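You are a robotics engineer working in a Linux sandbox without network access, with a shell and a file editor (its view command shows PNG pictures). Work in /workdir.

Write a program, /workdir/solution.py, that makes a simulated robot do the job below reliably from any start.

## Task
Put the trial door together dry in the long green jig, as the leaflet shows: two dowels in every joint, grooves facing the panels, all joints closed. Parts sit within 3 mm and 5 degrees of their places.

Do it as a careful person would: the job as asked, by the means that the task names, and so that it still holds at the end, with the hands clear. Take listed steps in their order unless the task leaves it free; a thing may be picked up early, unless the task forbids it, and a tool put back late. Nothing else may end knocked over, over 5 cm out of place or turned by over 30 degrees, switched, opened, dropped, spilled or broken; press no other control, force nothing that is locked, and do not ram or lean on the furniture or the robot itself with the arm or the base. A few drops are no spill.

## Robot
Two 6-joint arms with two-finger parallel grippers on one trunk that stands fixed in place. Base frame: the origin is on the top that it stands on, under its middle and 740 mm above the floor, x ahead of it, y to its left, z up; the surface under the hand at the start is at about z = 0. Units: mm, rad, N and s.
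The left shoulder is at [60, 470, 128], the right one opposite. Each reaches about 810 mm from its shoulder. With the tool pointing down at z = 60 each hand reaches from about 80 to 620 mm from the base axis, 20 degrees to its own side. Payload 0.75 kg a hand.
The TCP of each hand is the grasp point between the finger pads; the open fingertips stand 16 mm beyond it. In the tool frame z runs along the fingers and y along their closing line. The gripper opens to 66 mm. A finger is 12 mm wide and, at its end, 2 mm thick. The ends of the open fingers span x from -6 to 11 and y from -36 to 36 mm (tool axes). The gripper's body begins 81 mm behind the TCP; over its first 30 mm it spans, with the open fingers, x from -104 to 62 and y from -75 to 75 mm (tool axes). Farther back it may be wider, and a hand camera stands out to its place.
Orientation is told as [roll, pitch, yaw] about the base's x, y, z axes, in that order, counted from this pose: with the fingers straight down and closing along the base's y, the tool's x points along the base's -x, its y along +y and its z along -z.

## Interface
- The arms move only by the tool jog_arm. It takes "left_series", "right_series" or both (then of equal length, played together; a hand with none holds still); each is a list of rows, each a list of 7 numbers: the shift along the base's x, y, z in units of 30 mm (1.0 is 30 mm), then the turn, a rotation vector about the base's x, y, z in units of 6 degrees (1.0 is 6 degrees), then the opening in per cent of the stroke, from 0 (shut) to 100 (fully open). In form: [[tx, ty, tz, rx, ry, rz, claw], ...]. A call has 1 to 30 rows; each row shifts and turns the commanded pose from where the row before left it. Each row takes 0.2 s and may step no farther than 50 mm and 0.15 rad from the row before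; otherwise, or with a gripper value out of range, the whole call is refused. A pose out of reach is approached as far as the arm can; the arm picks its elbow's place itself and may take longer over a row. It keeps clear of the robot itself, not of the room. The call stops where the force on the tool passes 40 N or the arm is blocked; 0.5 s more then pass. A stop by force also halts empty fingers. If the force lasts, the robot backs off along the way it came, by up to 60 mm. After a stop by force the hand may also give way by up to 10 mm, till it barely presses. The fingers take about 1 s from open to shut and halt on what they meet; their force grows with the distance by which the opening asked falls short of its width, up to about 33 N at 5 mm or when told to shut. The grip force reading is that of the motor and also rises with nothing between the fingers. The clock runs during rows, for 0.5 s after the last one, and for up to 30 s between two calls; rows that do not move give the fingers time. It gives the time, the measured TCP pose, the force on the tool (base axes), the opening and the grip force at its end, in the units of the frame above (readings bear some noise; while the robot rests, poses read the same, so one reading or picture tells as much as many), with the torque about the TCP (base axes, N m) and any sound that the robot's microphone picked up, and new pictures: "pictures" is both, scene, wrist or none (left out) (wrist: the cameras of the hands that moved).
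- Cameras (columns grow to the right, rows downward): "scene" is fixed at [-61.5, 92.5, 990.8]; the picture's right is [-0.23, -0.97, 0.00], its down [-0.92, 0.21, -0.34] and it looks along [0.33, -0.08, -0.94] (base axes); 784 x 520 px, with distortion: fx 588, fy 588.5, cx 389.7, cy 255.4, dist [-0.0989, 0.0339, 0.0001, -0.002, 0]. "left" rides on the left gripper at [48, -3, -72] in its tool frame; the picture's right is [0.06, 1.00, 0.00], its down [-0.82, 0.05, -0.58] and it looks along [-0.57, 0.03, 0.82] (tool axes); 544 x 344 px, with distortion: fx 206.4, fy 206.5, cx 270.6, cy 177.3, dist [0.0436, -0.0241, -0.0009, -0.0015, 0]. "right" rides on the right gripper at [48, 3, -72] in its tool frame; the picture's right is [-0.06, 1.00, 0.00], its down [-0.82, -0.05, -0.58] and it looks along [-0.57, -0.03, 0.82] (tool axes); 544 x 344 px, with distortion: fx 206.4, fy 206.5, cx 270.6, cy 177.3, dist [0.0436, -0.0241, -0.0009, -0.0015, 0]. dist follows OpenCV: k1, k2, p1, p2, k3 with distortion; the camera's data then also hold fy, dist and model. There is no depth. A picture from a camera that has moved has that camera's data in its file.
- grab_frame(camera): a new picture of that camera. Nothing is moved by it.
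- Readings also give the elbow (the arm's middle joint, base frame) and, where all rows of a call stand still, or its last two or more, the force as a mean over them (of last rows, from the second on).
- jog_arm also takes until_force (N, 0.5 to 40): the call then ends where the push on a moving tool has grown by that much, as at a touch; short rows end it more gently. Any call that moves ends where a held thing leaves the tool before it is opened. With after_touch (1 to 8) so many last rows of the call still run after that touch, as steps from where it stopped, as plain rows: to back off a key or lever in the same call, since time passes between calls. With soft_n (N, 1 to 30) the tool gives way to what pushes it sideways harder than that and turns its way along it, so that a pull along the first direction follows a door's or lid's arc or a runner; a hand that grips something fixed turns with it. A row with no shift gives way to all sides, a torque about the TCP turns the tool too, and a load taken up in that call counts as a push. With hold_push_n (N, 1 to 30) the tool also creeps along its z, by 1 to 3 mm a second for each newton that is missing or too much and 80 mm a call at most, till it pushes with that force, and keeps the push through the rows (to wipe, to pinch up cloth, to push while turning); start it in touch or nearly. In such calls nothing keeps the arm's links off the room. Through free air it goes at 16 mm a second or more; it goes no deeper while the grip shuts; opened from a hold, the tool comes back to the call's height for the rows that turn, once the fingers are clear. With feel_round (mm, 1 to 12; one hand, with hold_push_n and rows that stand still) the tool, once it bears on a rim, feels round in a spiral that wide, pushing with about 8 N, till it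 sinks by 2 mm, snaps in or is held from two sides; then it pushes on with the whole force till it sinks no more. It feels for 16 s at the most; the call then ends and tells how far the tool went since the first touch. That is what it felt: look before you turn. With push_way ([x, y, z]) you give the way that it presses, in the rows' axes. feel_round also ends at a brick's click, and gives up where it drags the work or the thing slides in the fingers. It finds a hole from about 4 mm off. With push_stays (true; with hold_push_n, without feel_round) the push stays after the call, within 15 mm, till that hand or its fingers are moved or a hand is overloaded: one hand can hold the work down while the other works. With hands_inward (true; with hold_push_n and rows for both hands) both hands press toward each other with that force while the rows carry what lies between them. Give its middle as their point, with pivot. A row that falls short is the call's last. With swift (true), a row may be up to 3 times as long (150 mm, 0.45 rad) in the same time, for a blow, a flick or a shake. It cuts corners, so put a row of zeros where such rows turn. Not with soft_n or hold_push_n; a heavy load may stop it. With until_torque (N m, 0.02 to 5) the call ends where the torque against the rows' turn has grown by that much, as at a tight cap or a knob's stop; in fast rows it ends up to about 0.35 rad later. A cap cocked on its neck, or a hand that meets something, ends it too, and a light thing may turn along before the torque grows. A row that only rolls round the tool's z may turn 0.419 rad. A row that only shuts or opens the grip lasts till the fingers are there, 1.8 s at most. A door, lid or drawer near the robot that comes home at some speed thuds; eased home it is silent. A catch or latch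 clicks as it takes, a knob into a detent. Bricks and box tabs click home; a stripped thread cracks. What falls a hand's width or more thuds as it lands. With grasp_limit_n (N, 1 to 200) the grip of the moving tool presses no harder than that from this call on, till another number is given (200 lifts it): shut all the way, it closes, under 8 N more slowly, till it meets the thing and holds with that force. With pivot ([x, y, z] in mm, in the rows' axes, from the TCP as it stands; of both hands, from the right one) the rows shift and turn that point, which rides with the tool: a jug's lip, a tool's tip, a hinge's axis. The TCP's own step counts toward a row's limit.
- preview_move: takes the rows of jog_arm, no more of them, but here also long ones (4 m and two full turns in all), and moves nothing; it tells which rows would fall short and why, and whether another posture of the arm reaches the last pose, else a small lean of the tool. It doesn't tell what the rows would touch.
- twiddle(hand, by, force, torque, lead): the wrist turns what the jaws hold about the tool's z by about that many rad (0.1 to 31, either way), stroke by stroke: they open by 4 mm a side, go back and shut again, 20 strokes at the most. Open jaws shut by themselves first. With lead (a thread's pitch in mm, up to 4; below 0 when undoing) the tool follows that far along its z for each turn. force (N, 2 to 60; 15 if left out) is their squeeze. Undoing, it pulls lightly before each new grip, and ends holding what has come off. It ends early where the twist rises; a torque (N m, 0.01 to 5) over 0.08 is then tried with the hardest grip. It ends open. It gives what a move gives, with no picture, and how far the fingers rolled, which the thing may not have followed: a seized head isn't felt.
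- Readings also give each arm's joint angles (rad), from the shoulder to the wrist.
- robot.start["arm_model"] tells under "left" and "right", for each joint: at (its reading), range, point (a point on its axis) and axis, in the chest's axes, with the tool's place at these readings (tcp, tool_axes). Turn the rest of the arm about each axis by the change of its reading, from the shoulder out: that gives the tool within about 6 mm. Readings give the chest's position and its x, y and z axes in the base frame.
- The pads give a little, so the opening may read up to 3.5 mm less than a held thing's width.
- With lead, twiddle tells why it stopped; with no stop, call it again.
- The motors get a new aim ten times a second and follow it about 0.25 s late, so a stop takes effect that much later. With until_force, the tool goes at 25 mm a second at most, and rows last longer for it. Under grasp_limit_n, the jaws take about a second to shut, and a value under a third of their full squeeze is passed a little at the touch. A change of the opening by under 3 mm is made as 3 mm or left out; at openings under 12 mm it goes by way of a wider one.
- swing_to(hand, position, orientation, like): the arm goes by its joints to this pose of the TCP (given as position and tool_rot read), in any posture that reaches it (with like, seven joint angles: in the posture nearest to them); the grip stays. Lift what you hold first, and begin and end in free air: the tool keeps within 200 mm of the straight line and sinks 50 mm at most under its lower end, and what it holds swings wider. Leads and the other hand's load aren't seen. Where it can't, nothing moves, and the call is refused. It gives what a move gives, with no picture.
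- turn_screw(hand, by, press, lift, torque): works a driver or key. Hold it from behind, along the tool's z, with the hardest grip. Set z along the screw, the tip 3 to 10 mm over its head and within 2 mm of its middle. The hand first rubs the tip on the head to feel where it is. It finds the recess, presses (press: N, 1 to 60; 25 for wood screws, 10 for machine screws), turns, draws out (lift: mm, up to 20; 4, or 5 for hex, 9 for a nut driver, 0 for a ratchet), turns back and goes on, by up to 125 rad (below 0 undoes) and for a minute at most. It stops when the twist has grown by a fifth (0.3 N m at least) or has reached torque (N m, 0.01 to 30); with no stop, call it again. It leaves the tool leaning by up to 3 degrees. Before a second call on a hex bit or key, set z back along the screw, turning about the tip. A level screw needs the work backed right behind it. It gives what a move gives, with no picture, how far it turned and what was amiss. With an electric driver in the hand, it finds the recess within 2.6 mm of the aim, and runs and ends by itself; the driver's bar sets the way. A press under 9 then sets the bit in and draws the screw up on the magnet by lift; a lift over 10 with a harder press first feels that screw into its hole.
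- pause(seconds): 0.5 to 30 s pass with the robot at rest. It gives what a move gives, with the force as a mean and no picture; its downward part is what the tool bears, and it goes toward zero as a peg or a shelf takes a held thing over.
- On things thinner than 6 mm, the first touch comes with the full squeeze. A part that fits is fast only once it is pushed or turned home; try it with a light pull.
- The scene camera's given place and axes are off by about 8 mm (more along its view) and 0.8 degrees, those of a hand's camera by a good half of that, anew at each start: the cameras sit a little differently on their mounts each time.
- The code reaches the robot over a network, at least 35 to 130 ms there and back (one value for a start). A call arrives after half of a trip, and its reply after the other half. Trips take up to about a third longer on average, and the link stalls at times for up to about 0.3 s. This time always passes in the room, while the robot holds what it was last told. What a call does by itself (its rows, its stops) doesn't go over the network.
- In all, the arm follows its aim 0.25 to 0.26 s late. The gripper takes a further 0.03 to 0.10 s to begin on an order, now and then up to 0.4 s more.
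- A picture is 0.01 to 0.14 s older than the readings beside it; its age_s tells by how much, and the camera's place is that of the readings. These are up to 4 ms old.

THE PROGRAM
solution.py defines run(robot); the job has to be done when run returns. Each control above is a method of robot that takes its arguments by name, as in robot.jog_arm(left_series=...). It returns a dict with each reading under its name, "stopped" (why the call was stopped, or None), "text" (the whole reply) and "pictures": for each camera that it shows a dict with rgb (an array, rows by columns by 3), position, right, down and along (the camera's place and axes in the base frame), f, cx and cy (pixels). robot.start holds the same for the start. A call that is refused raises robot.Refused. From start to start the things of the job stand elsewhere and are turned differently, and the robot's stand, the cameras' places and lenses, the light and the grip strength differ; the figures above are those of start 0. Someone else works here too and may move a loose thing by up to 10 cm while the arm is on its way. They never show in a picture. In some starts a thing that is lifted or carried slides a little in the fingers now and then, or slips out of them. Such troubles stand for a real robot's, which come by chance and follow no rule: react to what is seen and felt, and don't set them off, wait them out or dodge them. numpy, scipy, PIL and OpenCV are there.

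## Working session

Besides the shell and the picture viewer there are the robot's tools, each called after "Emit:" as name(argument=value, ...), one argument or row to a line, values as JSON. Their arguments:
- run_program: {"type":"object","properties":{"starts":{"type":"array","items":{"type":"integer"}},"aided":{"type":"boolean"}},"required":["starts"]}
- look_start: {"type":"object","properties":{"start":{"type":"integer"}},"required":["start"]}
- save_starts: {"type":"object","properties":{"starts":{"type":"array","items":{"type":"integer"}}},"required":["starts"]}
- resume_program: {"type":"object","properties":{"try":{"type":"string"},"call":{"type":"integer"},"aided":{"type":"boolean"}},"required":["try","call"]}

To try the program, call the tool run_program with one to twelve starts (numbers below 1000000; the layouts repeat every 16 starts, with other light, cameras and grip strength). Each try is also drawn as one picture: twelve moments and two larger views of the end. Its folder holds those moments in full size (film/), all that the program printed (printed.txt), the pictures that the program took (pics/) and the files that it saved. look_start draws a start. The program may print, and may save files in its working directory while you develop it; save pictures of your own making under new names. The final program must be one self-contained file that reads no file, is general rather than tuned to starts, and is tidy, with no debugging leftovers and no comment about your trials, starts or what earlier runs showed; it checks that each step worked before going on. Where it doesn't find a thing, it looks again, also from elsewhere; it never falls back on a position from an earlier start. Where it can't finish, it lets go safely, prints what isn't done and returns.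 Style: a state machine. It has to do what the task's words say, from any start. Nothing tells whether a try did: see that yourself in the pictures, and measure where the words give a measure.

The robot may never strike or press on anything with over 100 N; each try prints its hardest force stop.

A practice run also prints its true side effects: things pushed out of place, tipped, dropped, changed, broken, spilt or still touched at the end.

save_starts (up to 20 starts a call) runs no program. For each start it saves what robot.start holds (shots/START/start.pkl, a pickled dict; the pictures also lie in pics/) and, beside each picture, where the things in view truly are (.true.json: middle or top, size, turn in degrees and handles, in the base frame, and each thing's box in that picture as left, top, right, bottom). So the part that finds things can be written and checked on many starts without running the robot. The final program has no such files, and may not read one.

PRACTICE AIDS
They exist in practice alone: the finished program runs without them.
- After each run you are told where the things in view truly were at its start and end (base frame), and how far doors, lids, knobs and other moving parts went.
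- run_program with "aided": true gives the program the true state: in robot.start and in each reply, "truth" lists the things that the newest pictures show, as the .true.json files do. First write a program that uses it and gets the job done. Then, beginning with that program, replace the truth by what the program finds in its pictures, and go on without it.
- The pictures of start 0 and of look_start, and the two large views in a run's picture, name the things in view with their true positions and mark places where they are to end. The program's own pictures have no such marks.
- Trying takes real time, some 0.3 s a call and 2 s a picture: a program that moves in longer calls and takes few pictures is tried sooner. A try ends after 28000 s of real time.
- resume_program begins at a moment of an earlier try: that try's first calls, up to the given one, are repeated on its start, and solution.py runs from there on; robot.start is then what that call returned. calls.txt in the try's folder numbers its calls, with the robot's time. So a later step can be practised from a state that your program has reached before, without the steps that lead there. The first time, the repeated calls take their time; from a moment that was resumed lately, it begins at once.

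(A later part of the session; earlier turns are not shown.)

```bash
cd /workdir && sed -n 430,860p src/f_job.py
```

```text
        if share < 0.55 and part.shape is not DOWEL:
            raise Trouble("the part is not where it was")
        return "grasp"

    def grasp(self):
        self.source = self.world.place(self.part)
        self.close_on(self.source)
        return "hoist"

    def hoist(self):
        """Lifts the part straight out of its holder, and clear of the leaflet."""
        rig, hand = self.rig, self.hand
        start, space = self.world.tool(hand), Space(rig, hand)
        for up in range(55, 200, 15):
            if space.gaps(raised(start, up))[:len(FIXTURES)].min() > 10 or space.room(raised(start, up + 15)) < -100:
                break
        rig.go(hand, raised(start, 36), step=6)
        rig.go(hand, raised(start, up))
        self.look_at_load(2, alone=True)
        log('  held', up, fd(difference(self.piece.grip @ self.part.place.value, np.eye(4))))
        return "carry"

    def carry(self):
        """Takes the part to the door, and the other hand to where it can watch."""
        poses = [self.tool_for(self.hover(APPROACH)), self.tool_for(self.seat()), *self.covering()[1:]]
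        self.make_way(self.hand, poses)
        self.rig.travel(self.hand, poses[0])
        self.rig.relax(self.hand)
        sight = -140 * SIDE[self.hand] * Y if self.piece.shape is UPPER_RAIL else self.lip() / 2
        self.watch(OTHER[self.hand], apply(self.hover(0), sight), poses)
        self.look_at_load(2)
        log('  held', fd(difference(self.piece.grip @ self.part.place.value, np.eye(4))))
        return "slide" if self.piece.sideways else "poise"

    def slide(self):
        """Slides the part's foot onto its neighbour, swaying till groove and panel meet."""
        self.settle(lambda: self.hover(5), self.lip(), (0.9, 1.5))
        self.shove(self.hover(-9), 0.25, 2.2 + self.visits["slide"])
        return "zip" if self.piece.shape is PANEL or self.aside() > 0.8 else "poise"

    def zip(self):
        """Works the part's foot on into the groove, and lets its top follow."""
        rig, hand, shape = self.rig, self.hand, self.piece.shape
        for attempt in range(3):
            foot, top = np.maximum(self.aside() - (5, 2), (-4.5, -1))
            self.shove(self.ajar(foot, SLIDE_HEIGHT[shape], (top - foot) / 150), 0.5, 0.8 + attempt + self.visits["zip"])
            if self.aside() < 0.8:
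                break
        if self.aside() > ENGAGED:
            raise Trouble("the panel does not find the groove")
        if shape is PANEL:
            rig.sweep(hand, rig.line(hand, [self.tool_for(self.ajar(0, GROOVE_DEEP + 5, 0))], step=1.5), self.in_tool())
        return "poise"

    def shove(self, goal, step, sway):
        """Moves the part slowly to a pose while its foot sways through the door, and looks how far it has got."""
        path = self.rig.line(self.hand, [self.tool_for(goal)], step)
        self.rig.sweep(self.hand, path, self.in_tool(self.lip()), (min(sway, 5.5), 0), pace=0.5)
        log('  slid blind', fd(self.miss(self.seat(), self.lip())), self.rig.force(self.hand))
        self.look_at_load(3)
        log('  slid', fd(self.miss(self.seat(), self.lip())), 'aside', round(self.aside(), 1), round(self.aside(150), 1))

    def poise(self):
        """Aims the part at its seat."""
        leeways = {LOWER_RAIL: (0.8, 0.8), UPPER_RAIL: (0.4, 0.6), PANEL: (0.9, 1.5), DOWEL: (0.4, 0.4)}
        self.settle(self.poised, 0 * Z, leeways.get(self.piece.shape, (0.5, 0.5)))
        return "lower"

    def lower(self):
        """Lowers the part onto the door, and bears on it and rocks it there to make it enter."""
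        rig, hand, piece = self.rig, self.hand, self.piece
        rig.sweep(hand, rig.sink(hand, self.in_tool(), self.height() - piece.entry + 3), self.in_tool())
        log('  lower', fd(self.miss(self.seat())), rig.force(hand))
        self.misses.append(self.miss(self.mouth())[[0, 1, 5]] * (1, 1, piece.shape.size[1] / 2))
        for sway, force in (((), 6), ((1.2, 1.2, DEG * (piece.shape is UPPER_RAIL)), 4.5)):
            rig.sweep(hand, rig.sink(hand, self.in_tool(), 0.5), self.in_tool(), sway, force)
            log('  lower', sway, fd(self.miss(self.seat())), rig.force(hand))
            if self.height() < piece.entry - 1.8:
                return "thread" if piece.shape is UPPER_RAIL else "push"
        tight = piece.dowel_in(LOWER_RAIL) or (piece.shape in UPRIGHTS and self.visits["lower"] > 2)
        if tight and self.height() < piece.entry - 0.7:
            return "push"
        raise Trouble("the part does not enter")

    def thread(self):
        """Moves the top rail to and fro along the door as it sinks, so that each pair of dowels meets its bores."""
        rig, hand, share = self.rig, self.hand, np.linspace(0, 1, 113)[1:]
        swings = np.sin(16 * np.pi * share) * np.interp(share, (0, 0.15, 0.7, 1), (2, 5.5, 5.5, 1))
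        heights = self.height() + 1.5 - 9 * share**2
        goals = [self.tool_for(self.seat() @ pose((0, y, z))) for y, z in zip(swings, heights)]
        rig.follow({hand: rig.line(hand, goals)})
        log('  threaded', fd(self.miss(self.seat())), rig.force(hand))
        rig.relax(hand)
        self.look_at_load(3)
        log('  seen', fd(self.miss(self.seat())))
        if not -3 < self.height() < self.piece.entry - 1.5:
            raise Trouble("the part does not enter")
        return "release"

    def push(self):
        """Pushes the part on till it sits or its dowels bite, and sees that it has not just slid in the fingers."""
        rig, hand, shape = self.rig, self.hand, self.piece.shape
        if shape is DOWEL:
            rig.sweep(hand, rig.sink(hand, FINGERTIP, 0.5), FINGERTIP, (), 8)
            rig.relax(hand)
            return "release"
        hold = Hold(rig, hand, FINGERTIP, self.tool_for(self.ajar(-(shape is PANEL), 0, 0)))
        for _ in range(7 if shape is LOWER_RAIL else 3):
            before = self.height()
            rig.drive({hand: hold.stroke((0, 1.5), 6 if shape is PANEL else 8)})
            log('  pushed', fd(self.miss(self.seat())), hold.off(), rig.force(hand))
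            if self.height() > before - 1 and norm(hold.off()[:2]) < 1.5:
                break
        rig.relax(hand)
        self.look_at_load(3)
        log('  seen', fd(self.miss(self.seat())))
        if not -3 < self.height() < self.piece.entry - 1.3 or min(self.aside(), self.aside(150)) > ENGAGED:
            raise Trouble("the part does not enter")
        if shape in UPRIGHTS:
            goal = raised(self.seat(), self.height())
            self.nudge(lambda: goal, self.pinch(), (1, 1, 3, 0.05, 0.05, 0.05))
        return "release"

    def release(self):
        rig, hand, piece = self.rig, self.hand, self.piece
        self.lodge(self.height())
        rig.jaws(hand, piece.shape.size[0] + 14)
        way = Z + 0.6 * SIDE[hand] * Y * (piece.shape is not DOWEL)
        rig.go(hand, pose(way * (piece.shape.size[2] + 18 - self.pinch()[2])) @ self.world.tool(hand), step=10)
        return "press" if piece.shape is DOWEL else "check"

    def press(self):
        """Presses the part home: with the palms where the door would rock away, else with the fingertips."""
        if self.piece.shape is UPPER_RAIL:
            touches = self.straddle()
        else:
            self.attend()
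            touches = [self.cover() if self.piece.dowel_in(*UPRIGHTS) else self.touch()]
        peek(self)
        try:
            self.bear_on(touches)
        finally:
            self.lift_off(touches)
        self.lodge(0)
        return "check"

    def lodge(self, height):
        """Takes the part to stand in the door at about this height over its seat."""
        piece = self.piece
        spread = SEATED_PLAY[piece.shape] + np.array([0, 0, 2, 0.005, 0.003, 0]) * (piece.shape is not DOWEL)
        self.world.put(self.part, piece.support.body, raised(piece.seat, max(height, 0)), spread)
        piece.body = self.part

    def overhead(self, hand):
        """The steepest pose in which a hand has its fingertips just over the seated part."""
        top = apply(raised(self.seat(), self.height() + 4), self.piece.shape.size[2] * Z)
        poses = [pose(top, pointing(-90 * SIDE[hand], tilt)) @ pose(-FINGERTIP) for tilt in range(0, 60, 3)]
        return next((T for T in poses if inverse(hand, T)[2] > 50 * DEG), poses[-1])

    def astride(self, hand, away=0.0):
        """The pose in which a hand's palm lies on an end of the top rail, or is so far away from that end."""
        side, axes = SIDE[hand], self.seat()[:3, :3]
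        top = apply(self.world.place(self.part), (0, (RAIL_LONG / 2 + away) * side, RAIL_HIGH + away / 8))
        return pose(top, axes @ pointing(-90 * side, 3 + away / 3)) @ pose(-PALM)

    def covering(self):
        """For a dowel in an upright: a rib of the palm, and the hand's pose when it has pressed the dowel home with it."""
        piece, side = self.piece, SIDE[self.hand]
        if not piece.dowel_in(*UPRIGHTS):
            return ()
        upright = self.seat(piece.support)
        top = upright @ piece.seat @ pose(DOWEL_LONG * Z, pointing(-90 * side))
        within_reach = inverse(self.hand, raised(top @ pose(-PALM_RIBS[0]), piece.entry))[2] > 42 * DEG
        rib = PALM_RIBS[0 if within_reach and (top - upright)[1, 3] * side > 0 else 1]
        rib = rib + X * (0, 0, 1.5, -1.5)[self.visits["press"] % 4]
        return rib, top @ pose(-rib)

    def attend(self):
        """Brings the hand that reaches it most steeply over the seated part, and has the other watch."""
        rig, shape = self.rig, self.piece.shape
        goals = {hand: self.overhead(hand) for hand in ([self.hand] if shape is DOWEL else SIDE)}
        self.hand = hand = min(goals, key=lambda hand: np.arccos(-goals[hand][2, 2]) + 10 * DEG * (hand != self.hand))
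        if span(self.world.tool(hand), goals[hand]) > 45:
            poses = [raised(goals[hand], 20), raised(goals[hand], -25), *self.covering()[1:]]
            self.make_way(hand, poses)
            rig.arms[hand].opening = shape.size[0] + 20
            rig.travel(hand, poses[0])
            self.watch(OTHER[hand], apply(self.plumb(), shape.size[2] / 2 * Z), poses)
            self.look_at_door()

    def touch(self):
        """Sets the fingertips on the part; they stand apart on an upright, which would rock away."""
        rig, world, hand, piece = self.rig, self.world, self.hand, self.piece
        dowel, spot, axes = piece.shape is DOWEL, piece.shape.size[2] * Z, self.overhead(hand)[:3, :3]
        top = apply(raised(self.seat(), self.height()) if dowel else world.place(self.part), spot)
        opening, edge = (0.0, 3.5) if dowel else (7.0, 5.0)
        tip = FINGERTIP + X * min(-30 * axes[2, 0], edge)
        rig.jaws(hand, opening)
        way = rig.effects(hand, tip)[:3, 1]
        rig.bring(hand, pose(top + 4 * way / way[2], axes) @ pose(-tip), tip, (0.6, 0.8 if dowel else 1.5, 1.5))
        rig.follow({hand: rig.sink(hand, tip, (apply(world.tool(hand), tip) - top)[2])})
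        log('  touch', hand, round(tip[0], 1), rig.width(hand), apply(world.tool(hand), tip) - top)
        return Touch(rig, hand, tip, apply(self.seat(), spot)[2], self.miss(self.seat(), spot)[:2] * (not dowel))

    def cover(self):
        """Brings the palm over a dowel in an upright.  The fingers flank the upright, which keeps it plumb."""
        rig, hand, entry = self.rig, self.hand, self.piece.entry
        way_out = self.world.tool(hand)
        rig.jaws(hand, 56.0)
        rig.go(hand, raised(self.covering()[1], entry + 3), step=10)
        self.look([hand])
        rib, home = self.covering()
        log('  over', hand, rib[0], apply(self.world.tool(hand) - home, rib), rig.force(hand))
        rig.bring(hand, raised(home, entry), rib, (1, 0.8, 2))
        rig.jaws(hand, THICK + 1)
        log('  touch', hand, rib[0], rig.width(hand), apply(self.world.tool(hand) - home, rib))
        return Hold(rig, hand, rib, home, way_out)

    def straddle(self):
        """Lays both palms on the top rail.  The fingers flank the stiles, which keeps the open joints from buckling."""
        rig, world = self.rig, self.world
        for hand in SIDE:
            rig.arms[hand].opening = 66.0
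            rig.travel(hand, self.astride(hand, 85))
        self.look(SIDE, self.neighbours())
        rig.follow({hand: rig.line(hand, [raised(self.astride(hand, away), 7) for away in (30, 0)], 10) for hand in SIDE})
        for hand in SIDE:
            rig.jaws(hand, THICK + 1)
        peek(self)
        rig.follow({hand: rig.line(hand, [self.astride(hand)], 2) for hand in SIDE})
        log('  touch', 'both', *[(apply(world.tool(h) - self.astride(h), PALM), rig.force(h)) for h in SIDE])
        home = self.seat() @ inv(world.place(self.part))
        return [Hold(rig, hand, PALM, home @ self.astride(hand), self.astride(hand, 85)) for hand in SIDE]

    def bear_on(self, touches):
        """Presses harder and harder, swaying so that no dowel jams, till the part sinks no more near its seat."""
        shape, force, hardest = self.piece.shape, 10, min(25 + 3 * self.visits["press"], 31)
        sway = (0.8, 1.1) if shape is DOWEL else (0, 1.6)
        enough, rounds, creep = (25, 30, 0.2) if shape is UPPER_RAIL else (16, 20, 0.4)
        heights = np.array([touch.off()[2] for touch in touches])
        for _ in range(rounds):
            before, eased = heights, 3 * np.clip(heights.max() - heights - 2.5, 0, 2)
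            try:
                self.rig.drive({touch.hand: touch.stroke(sway, force - less) for touch, less in zip(touches, eased)})
            except Trouble:
                hardest = force - 3
            heights = np.array([touch.off()[2] for touch in touches])
            log('  press', force, np.round(sway, 2), *[(t.hand[0] + ' %s %s') % (t.off(), self.rig.force(t.hand).round()) for t in touches]); peek(self)
            if heights.min() < -3.5 or (heights - before).max() > 4:
                raise Trouble("the fingers have come off the part")
            low, sunk = heights.max() < 3.2, (before - heights).max()
            if low and sunk < creep and force >= min(enough, hardest):
                return
            if force < enough if low else sunk < 4:
                force += 4 if force < 18 else 3
            force = min(force, hardest)
            if shape is UPPER_RAIL:
                sway = (0, 1.6 if low or sunk > 0.7 else min(sway[1] + 0.4, 3.6))
        raise Trouble("the part does not go home")

    def lift_off(self, touches):
        """Eases the press and takes the fingertips off the part without dragging or pulling it."""
        rig, height = self.rig, np.mean([touch.off()[2] for touch in touches])
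        if -3.5 < height < self.height() + 4:
            rig.drive({touch.hand: touch.stroke((), 5) for touch in touches})
            self.lodge(height - 1)
        for touch in touches:
            rig.relax(touch.hand)
            log('  left at', touch.off(), rig.width(touch.hand))
            if touch.way_out is not None:
                rig.jaws(touch.hand, 66.0)
            elif rig.width(touch.hand) > rig.arms[touch.hand].opening + 1:
                rig.jaws(touch.hand, self.piece.shape.size[0] + 4)
        rig.follow({touch.hand: rig.sink(touch.hand, touch.tip, -8) for touch in touches})
        for touch in touches:
            clear = raised(self.world.tool(touch.hand), 12 + max(self.height() - height, 0))
            rig.go(touch.hand, clear if touch.way_out is None else touch.way_out, step=8)

    def revisit(self):
        """Brings both hands back to a piece that is already in the door."""
        if self.piece.shape is not UPPER_RAIL:
            self.attend()
        return "check"

    def check(self):
        """Measures how the part sits, and ticks the piece off if it is home and plumb."""
        piece, shape = self.piece, self.piece.shape
        in_rail = piece.dowel_in(LOWER_RAIL)
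        if shape is UPPER_RAIL:
            for hand in (self.hand, OTHER[self.hand]):
                self.watch(hand, apply(self.seat(), 140 * SIDE[hand] * Y), [])
        if not in_rail:
            self.look_at_door()
        off = self.miss(self.seat(), shape.size[2] * Z)
        log('  RESULT', piece.name, fd(off), round(self.part.share, 2), round(self.lean(), 1))
        if (self.part.share < 0.4 and shape is not DOWEL) or off[2] < -3.5:
            raise Trouble("the part is not seen in its place")
        if abs(self.lean()) > 8:
            self.trouble = "the door has tipped in the jig"
            return "straighten"
        if off[2] + abs(off[3]) * shape.size[1] / 2 > (3 if shape is PANEL else 1.8):
            self.trouble = "the part is not home"
            if shape in (LOWER_RAIL, PANEL) or (in_rail and abs(off[2] - 10.3) < 1.3):
                raise Trouble(self.trouble)
            return "press"
        if shape in (*UPRIGHTS, UPPER_RAIL) and max(abs(off[:2])) > 1.5 + 0.5 * self.visits["press"]:
            self.trouble = "the part leans"
            return "press"
        self.done.append(self.todo.pop(0))
        self.visits, self.misses = Counter(), []
        rail = self.done[0]
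        rail.seat[1, 3] = rail.body.place.value[1, 3]
        for seated in self.done:
            self.world.put(seated.body, seated.support.body, seated.seat.copy(), SEATED_PLAY[seated.shape])
        return "choose"

    def straighten(self):
        """Rights a door that has tipped in the jig, by shutting the fingers where its top belongs."""
        self.grip_top()
        return "release"

    def inspect(self):
        """Looks at the whole door once more: a panel may have left its grooves while other parts were fitted."""
        panels = sorted((piece for piece in self.done if piece.shape is PANEL), key=lambda piece: -piece.seat[1, 3])
        for hand, panel in zip(SIDE, panels):
            self.watch(hand, apply(self.seat(panel), PANEL_HIGH * 2 / 3 * Z), [])
        self.look(SIDE, [piece.body for piece in self.done if piece.shape is not DOWEL])
        self.todo, self.trouble = [panel for panel in panels if panel.body.share < 0.6], "it is not seen in its place"
        return "retire"

    # -- states that mend

    def lift(self):
        """Lifts the part just off the door, to be aimed anew.  A dowel that takes the rail along had entered."""
        rig, hand, support = self.rig, self.hand, self.piece.support.body
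        rig.relax(hand)
        start, share = self.world.tool(hand), support.share
        rig.go(hand, raised(start, self.piece.entry + 6 - self.height()), step=3)
        self.look_at_load(3)
        if self.piece.dowel_in(LOWER_RAIL) and support.share < 0.6 * share:
            rig.go(hand, start, step=2)
            return "push"
        return "back_off" if self.visits["lift"] % 8 == 0 else "poise"

    def back_off(self):
        """Takes the part off the door the way it came, unless a groove would drag a panel along."""
        if self.piece.sideways and self.aside() < ENGAGED:
            return "zip"
        tool, goal = self.world.tool(self.hand), self.tool_for(self.hover(APPROACH))
        self.rig.go(self.hand, raised(tool, goal[2, 3] - tool[2, 3]), goal, step=4)
        return "carry"

    def regrip(self):
        """Takes hold again of a part that sits amiss."""
        self.grip_top()
        return "lift"

    def let_go(self):
        """Opens the hand and draws it back."""
        rig, world, hand, piece = self.rig, self.world, self.hand, self.piece
        if piece.body and self.holding():
            return "release"
        rig.jaws(hand, piece.shape.size[0] + 20)
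        rig.go(hand, raised(world.tool(hand), 90 if piece.body and piece.shape is UPPER_RAIL else 45), step=10)
        return "revisit" if piece.body else "search"

    def search(self):
        """Looks for the part anew, from more and more places; a dowel is found by its rack."""
        rig, world, shape, pictures, found = self.rig, self.world, self.piece.shape, [], []
        hole = (inv(world.place(self.rack)) @ self.source)[:3, 3]
        if self.part in world.bodies:
            world.bodies.remove(self.part)
        self.part = self.piece.body = None
        for outlooks in ((0, 1), (2, 6)):
            for hand in SIDE:
                for T in [self.outlooks(hand)[k] for k in outlooks] + [HOME[hand]]:
                    if Space(rig, hand, opening=66.0).room(T) > 20:
                        rig.arms[hand].opening = 66.0
                        rig.travel(hand, T)
                        pictures.append(rig.picture(hand))
            pictures.append(rig.picture("scene"))
            if shape is not DOWEL:
                found = find_standing(world, pictures, [shape])
            elif track(world, pictures, self.rack, (0.5, 0.2, 0.1, 1e-4, 1e-4, 0.002)) > 0.5:
                found = [world.add(DOWEL, pose(hole), RACKED_PLAY, self.rack)]
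            rig.take(rig.reply)
            if found:
                if shape is STILE and world.place(found[0])[:3, 1] @ self.source[:3, 1] < 0:
                    world.turn_about(found[0])
                return "choose"
        raise Trouble("the part cannot be found")

    # -- states that end

    def give_up(self):
        """Takes a part that is still in the hand back to where it came from."""
        rig, hand = self.rig, self.hand
        if self.holding() and not self.piece.body:
            goal = self.tool_for(self.source)
            rig.go(hand, raised(self.world.tool(hand), 20), step=5)
            self.make_way(hand, [goal, raised(goal, 60)])
            rig.travel(hand, raised(goal, 50))
            rig.bring(hand, raised(goal, 36), self.in_tool(), (0.6, 0.6, 2))
            rig.go(hand, raised(goal, 1), step=3)
        return "withdraw"

    def withdraw(self):
        if self.holding():
            self.world.put(self.part, None, self.world.place(self.part), UNSURE)
            self.rig.jaws(self.hand, self.part.shape.size[0] + 16)
            self.rig.go(self.hand, raised(self.world.tool(self.hand), 45), step=10)
        return "retire"

    def retire(self):
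        for hand in SIDE:
            self.rig.travel(hand, HOME[hand])
        return "report"

    def report(self):
        if self.done and not self.todo:
            print("The door is together.")
        else:
            print("Not done:", ", ".join(piece.name for piece in self.todo) or "the whole door", f"({self.trouble})")


def run(robot):
    Job(robot).run()
```

```bash
cd /workdir && cat src/e_motion.py
```

```text
# ------------------------------------------------------------------------------------ motion

class Trouble(Exception):
    """A step did not go as it should."""


# What stands fixed round the station, as poses and half sizes: the camera's post, the walls on the left
# and behind the bench, and the two leaflets as far forward as they may lean.
FIXTURES = [(pose((0, 0, 400)), (25, 25, 400)), (pose((300, 700, 400)), (900, 90, 900)),
            (pose((760, 0, 400)), (90, 1200, 900))]
FIXTURES += [(pose((465, y, 0), rot(Y * 31 * DEG)) @ pose((50, 0, 150)), (50, 290, 150)) for y in (40, -780)]
ROW_UNITS = np.repeat([30, 6 * DEG], 3)
LEVERS = np.array([450, 450, 350, 220, 220, 180])  # about how far the hand goes as each joint turns


def joint_line(start, end, step):
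    return list(np.linspace(start, end, int(norm((end - start) * LEVERS) / step) + 2)[1:])


class Space:
    """The room that an arm and its load have among the things and beside the other arm."""

    def __init__(self, rig, hand, floor=36.0, ignore=(), other_poses=(), opening=None):
        world, other = rig.world, OTHER[hand]
        self.hand, self.floor, self.opening = hand, floor, opening or max(rig.width(hand), rig.arms[hand].opening)
        boxes = FIXTURES + [(world.place(b) @ pose(b.shape.limits.mean(0)), b.shape.size / 2)
                            for b in world.bodies if b.bearer != hand and b not in ignore]
        self.frames, self.halves = inv([T for T, _ in boxes]), np.array([half for _, half in boxes])
        self.other = np.vstack([arm_balls(other, inverse(other, T), rig.width(other))
                                for T in other_poses or [world.tool(other)]])
        self.load = np.zeros((0, 4))
        for body in world.bodies:
            if body.bearer == hand:
                radius, (low, high) = body.shape.size[0] / 2, body.shape.limits
                grid = [np.linspace(a + radius, b - radius, 1 + int((b - a) / 18)) for a, b in zip(low, high)]
                centres = apply(body.place.value, np.stack(np.meshgrid(*grid), -1).reshape(-1, 3))
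                self.load = np.c_[centres, np.full(len(centres), radius)]

    def gaps(self, T, spare=0.0):
        """The arm's gap to each obstacle at a pose of the tool; the last is far below zero if it is out of reach."""
        q = inverse(self.hand, T)
        balls = np.vstack([arm_balls(self.hand, q, self.opening), np.c_[apply(T, self.load[:, :3]), self.load[:, 3]]])
        centres, radii = balls[:, :3], balls[:, 3]
        local = centres @ self.frames[:, :3, :3].transpose(0, 2, 1) + self.frames[:, None, :3, 3]
        things = box_distance(local, self.halves[:, None])
        arm = (cdist(centres, self.other[:, :3]) - self.other[:, 3]).min(1) - 10
        gaps = (np.vstack([things, arm, centres[:, 2] - self.floor]) - radii).min(1)
        return np.append(gaps, 1000 if comfortable(self.hand, q, spare) else -1000)

    def room(self, T, spare=0.0):
        return self.gaps(T, spare).min()

    def route(self, start, goal, margin=18.0):
        """Waypoints of a short way that keeps a margin, which may shrink toward what is near the way's ends."""
        random, ends = np.random.default_rng(0), [(T, self.gaps(T)) for T in (start, goal)]

        def free(q):
            T, wanted = forward(self.hand, q)[0], margin
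            for end, gaps in ends:
                way = span(T, end)
                wanted = np.minimum(wanted, np.r_[gaps[:-1] - 2 + 0.08 * way, gaps[-1] if way < 50 else margin])
            return np.allclose(inverse(self.hand, T), q) and (self.gaps(T) >= wanted).all()

        def grow(tree, aim):
            branch = min(tree, key=lambda path: norm((path[-1] - aim) * LEVERS))
            steps = list(takewhile(free, joint_line(branch[-1], aim, 12)))
            tree += [branch + steps[:count] for count in (len(steps) // 2, len(steps)) if count]
            return branch + steps

        roots = np.array([inverse(self.hand, T) for T in (start, goal)])
        trees, aim, paths = [[[root]] for root in roots], roots[1], [None, None]
        for attempt in range(1500):
            first = attempt % 2
            paths[first] = grow(trees[first], aim)
            paths[1 - first] = grow(trees[1 - first], paths[first][-1])
            if np.allclose(paths[0][-1], paths[1][-1]):
                break
            share = np.clip(random.uniform(-0.5, 1.5), 0, 1)
            aim = (1 - share, share) @ roots + random.normal(0, random.choice((25, 60, 150)), 6) / LEVERS
        else:
            raise Trouble("there is no free way")
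        way = paths[0] + paths[1][-2::-1]
        for _ in range(80 * bool(attempt)):
            a, b = sorted(random.choice(len(way), 2, replace=False))
            shortcut = joint_line(way[a], way[b], 12)
            if len(shortcut) < b - a and all(map(free, random.permutation(shortcut))):
                way[a + 1:b + 1] = shortcut
        return [forward(self.hand, q)[0] for q in way[:0:-2][::-1]]


class Arm:
    """The commanded state of an arm, and the dead band that friction gives each of its joints."""

    # The middle and the half width of the bands, and what each mm of lever of the hand's weight adds to them.
    MIDDLE = DEG * np.array([(0, 0.21, -0.04, 0.03, -0.07, 0), (0, -0.00344, -0.00084, -0.0054, -0.0031, 0)])
    HALF = DEG * np.array([(0.125, 0.16, 0.22, 0.155, 0.225, 0.12), (0, 0.0021, 0.00085, 0.0004, 0.0005, 0)])
    SCATTER = np.repeat([0.38, 0.13 * DEG], 3)  # of the pose that a call ends at
    GIVE = DEG / np.array([3000, 4000, 7000, 1800, 2800, 1000])  # of each joint, for a torque of 1 N mm

    def __init__(self, hand, reply):
        self.hand, self.aim, self.opening = hand, read_pose(reply, hand), 66.0

    def lead(self, q, ways):
        """By how much the command has to lead joints that move these ways, or that are to stay put."""
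        lever = -effects(self.hand, q, -100 * Z)[2]
        return self.MIDDLE[0] + self.MIDDLE[1] * lever + np.sign(ways) * (self.HALF[0] + self.HALF[1] * abs(lever))

    def commands(self, q, postures, strain=0.0):
        """Commanded poses that take the joints through postures and ease them to rest; a strain makes them push."""
        aims, ways = [self.aim], np.zeros(6)
        for count, posture in enumerate(postures, 1):
            change = posture - q
            moves = np.abs(change) > np.where(change * ways > 0, 0.0, 0.02 * DEG)
            q, ways = q + change * moves, np.where(moves, change, ways)
            command = q + self.lead(q, ways) + strain * min(count / 3, 1)
            aims += straight(aims[-1], forward(self.hand, command)[0], 31)
        almost = shifted(aims[-1], 0.07 * difference(aims[-2], aims[-1]))
        return [*aims[1:-1], almost, aims[-1], aims[-1], aims[-1]]

    def rows(self, aims):
        rows = []
        for aim in aims:
            step = np.round(difference(aim, self.aim) / ROW_UNITS, 3)
            rows.append([*map(float, step), float(np.clip(self.opening / 0.66, 0, 100))])
            self.aim = shifted(self.aim, step * ROW_UNITS)
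        return rows


class Rig:
    """The robot, moved in true poses: its errors, as far as the world knows them, are allowed for."""

    def __init__(self, robot):
        self.robot, self.reply = robot, robot.start
        self.arms = {h: Arm(h, self.reply) for h in SIDE}
        told = {name: Picture(name, data, self.reply).told for name, data in self.reply["pictures"].items()}
        self.world = World(told["scene"], {h: inv(read_pose(self.reply, h)) @ told[h] for h in SIDE},
                           {h: read_posture(self.reply, h) for h in SIDE})

    def take(self, reply):
        self.reply = reply
        for hand in SIDE:
            self.world.moved(hand, read_posture(reply, hand))

    def width(self, hand):
        return self.reply[hand + "_grip_width"]

    def force(self, hand):
        return np.array(self.reply.get(hand + "_mean force", self.reply[hand + "_ft_force"]))

    def picture(self, camera):
        data = self.robot.grab_frame(camera=camera)["pictures"][camera]
        return self.world.mask(Picture(camera, data, self.reply))

    def play(self, aims):
        """Sends commanded poses, one for each row.  Tells whether the call was cut short."""
        count = max(map(len, aims.values()))
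        for first in range(0, count, 30):
            series = {h + "_series": self.arms[h].rows((a + a[-1:] * count)[first:min(first + 30, count)])
                      for h, a in aims.items()}
            self.take(self.robot.jog_arm(**series))
            if self.reply["stopped"] or "out of reach" in self.reply["text"]:
                for hand in SIDE:
                    self.arms[hand].aim = read_pose(self.reply, hand)
                return True
        return False

    def swing(self, hand, command):
        """Gives the joints a command outright, which leaves the commanded pose exactly known."""
        aim = forward(hand, command)[0]
        angles = Rotation.from_matrix(aim[:3, :3] @ TOOL_DOWN).as_euler("xyz")
        self.take(self.robot.swing_to(hand=hand, position=aim[:3, 3].tolist(), orientation=angles.tolist(),
                                      like=np.insert(command, 2, 0).tolist()))
        self.arms[hand].aim = aim

    def relax(self, hand):
        """Lets an arm stay where it is without pushing."""
        q = self.world.q[hand]
        try:
            self.swing(hand, q + self.arms[hand].lead(q, 0))
        except self.robot.Refused:
            log('  RELAX REFUSED')
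            self.play({hand: self.arms[hand].commands(q, [q])})

    def drive(self, aims):
        if self.play(aims):
            for hand in SIDE:
                self.relax(hand)
            raise Trouble("a move was cut short")

    def follow(self, paths):
        """Takes one arm or both through lists of joint readings."""
        self.drive({hand: self.arms[hand].commands(self.world.q[hand], path) for hand, path in paths.items()})

    def line(self, hand, waypoints, step=24.0):
        """Joint readings along straight lines through true poses."""
        poses = [self.world.tool(hand)]
        for goal in waypoints:
            poses += straight(poses[-1], goal, step)
        return np.array([inverse(hand, T) - self.world.joint_error(hand) for T in poses[1:]])

    def go(self, hand, *waypoints, step=24.0):
        self.follow({hand: self.line(hand, waypoints, step)})

    def travel(self, hand, goal):
        """Goes to a pose by a way that is clear of everything known."""
        self.go(hand, *Space(self, hand).route(self.world.tool(hand), goal))

    def effects(self, hand, point):
        return effects(hand, self.world.q[hand] + self.world.joint_error(hand), point)

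    def nudge(self, hand, goal, point, limits):
        """A fine move by only those joints that are worth their scatter, judged at a point of the tool."""
        wanted = np.r_[difference(goal @ pose(point), self.world.tool(hand) @ pose(point)) / limits, np.zeros(6)]
        gains = np.r_[self.effects(hand, point) / np.reshape(limits, (6, 1)), np.eye(6) / (6 * DEG)]
        scatter = np.minimum(norm(inv(self.effects(hand, 0 * Z)) * Arm.SCATTER, axis=1), 0.2 * DEG)
        choices = []
        for used in list(product((0, 1), repeat=6))[1:]:
            change = np.linalg.lstsq(gains * used, wanted, rcond=1e-9)[0] * used
            left = np.abs(gains @ change - wanted)
            choices.append((norm(np.maximum(left, 8 * left - 4))**2 + norm(gains * used * scatter)**2, change))
        q, change = self.world.q[hand], min(choices, key=lambda choice: choice[0])[1]
        self.follow({hand: joint_line(q, q + change, 8)})

    def bring(self, hand, goal, point, leeway):
        """Moves an empty hand straight to a pose, till a point of it is within so much of its place."""
        self.go(hand, goal, step=7)
        for _ in range(5):
            if (np.abs(apply(goal, point) - apply(self.world.tool(hand), point)) < leeway).all():
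                return
            self.nudge(hand, goal, point, (*leeway, 0.025, 0.025, 0.025))

    def sink(self, hand, point, depth):
        """Joint readings that lower a point of the tool by the shoulder alone, so that it cannot stray."""
        q = self.world.q[hand]
        return joint_line(q, q - np.eye(6)[1] * depth / self.effects(hand, point)[2, 1], 3)

    def steer(self, hand, point, shift):
        """Joint readings that shift a point of the tool a little by the shoulder and the wrist, which rub least."""
        joints = np.eye(6)[:, [1, 3, 4, 5]]
        return self.world.q[hand] + joints @ np.linalg.solve(self.effects(hand, point)[[0, 1, 2, 5]] @ joints, [*shift, 0])

    def stroke(self, hand, path, point, sway=(), force=0.0, pace=1.0, slack=False):
        """Commands to follow a path in touch and bear down; a slack stroke does not insist on the path's start.

        Meanwhile a point of the tool sways along x and y, and about z and y, by as many of these as are given.
        """
        gains, sway = self.effects(hand, point), np.pad(sway, (0, 4 - len(sway)))
        moves = np.vstack([np.pad(inv(gains[[0, 1, 5], 3:]).T, ((0, 0), (3, 0))), inv(gains)[:, 4]])
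        path = [*path] + [path[-1]] * (26 - len(path) if sway.any() else 3 * bool(force))
        k = np.arange(1, len(path) + 1)[:, None]
        figure = np.sin(pace * k * (1.1, 0.75, 0.55, 1.1)) * np.minimum(np.minimum(k, k[::-1] - 1) / 6, 1) * sway
        start = path[0] if slack else self.world.q[hand]
        return self.arms[hand].commands(start, path + figure @ moves, -gains[2] * Arm.GIVE * force)

    def sweep(self, hand, *stroke, **how):
        self.drive({hand: self.stroke(hand, *stroke, **how)})

    def jaws(self, hand, opening):
        self.arms[hand].opening = opening
        self.drive({hand: [self.arms[hand].aim] * 3})


class Touch:
    """A hand's fingertips on a point of a seated part, which belongs at a level and leans by so much."""

    def __init__(self, rig, hand, tip, level, lean):
        self.rig, self.hand, self.tip, self.lean, self.way_out = rig, hand, tip, lean, None
        self.drift = np.array([level / 250, 0])  # by which a hand strays as it presses
        self.aim = np.append(apply(rig.world.tool(hand), tip)[:2] - lean, level)

    def off(self):
        return apply(self.rig.world.tool(self.hand), self.tip) - self.aim

    def stroke(self, sway, force):
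        """Commands for a round of pressing, which also steers the door toward plumb."""
        off = self.off()[:2]
        self.drift = np.clip(self.drift + 0.2 * (off - self.lean), -2, 2) * any(sway)
        self.lean = self.lean - np.clip(0.6 * self.lean, -1.5, 1.5)
        shift = np.append(-np.clip(0.6 * off, -1.5, 1.5) - self.drift, -0.5)
        return self.rig.stroke(self.hand, [self.rig.steer(self.hand, self.tip, shift)], self.tip, sway, force)


class Hold(Touch):
    """A hand that bears on a part with its grip or its palm, and keeps over the pose that it has when the part is home."""

    def __init__(self, rig, hand, tip, home, way_out=None):
        self.rig, self.hand, self.tip, self.home, self.way_out = rig, hand, tip, home, way_out
        self.drift, self.aim = np.zeros(2), apply(home, tip)

    def stroke(self, sway, force):
        off = self.off()
        self.drift = np.clip(self.drift + 0.3 * np.clip(off[:2], -1.5, 1.5), -2, 2)
        goal = pose([*-self.drift, off[2] - 0.5]) @ self.home
        return self.rig.stroke(self.hand, self.rig.line(self.hand, [goal]), self.tip, sway, force + 5, slack=True)
```

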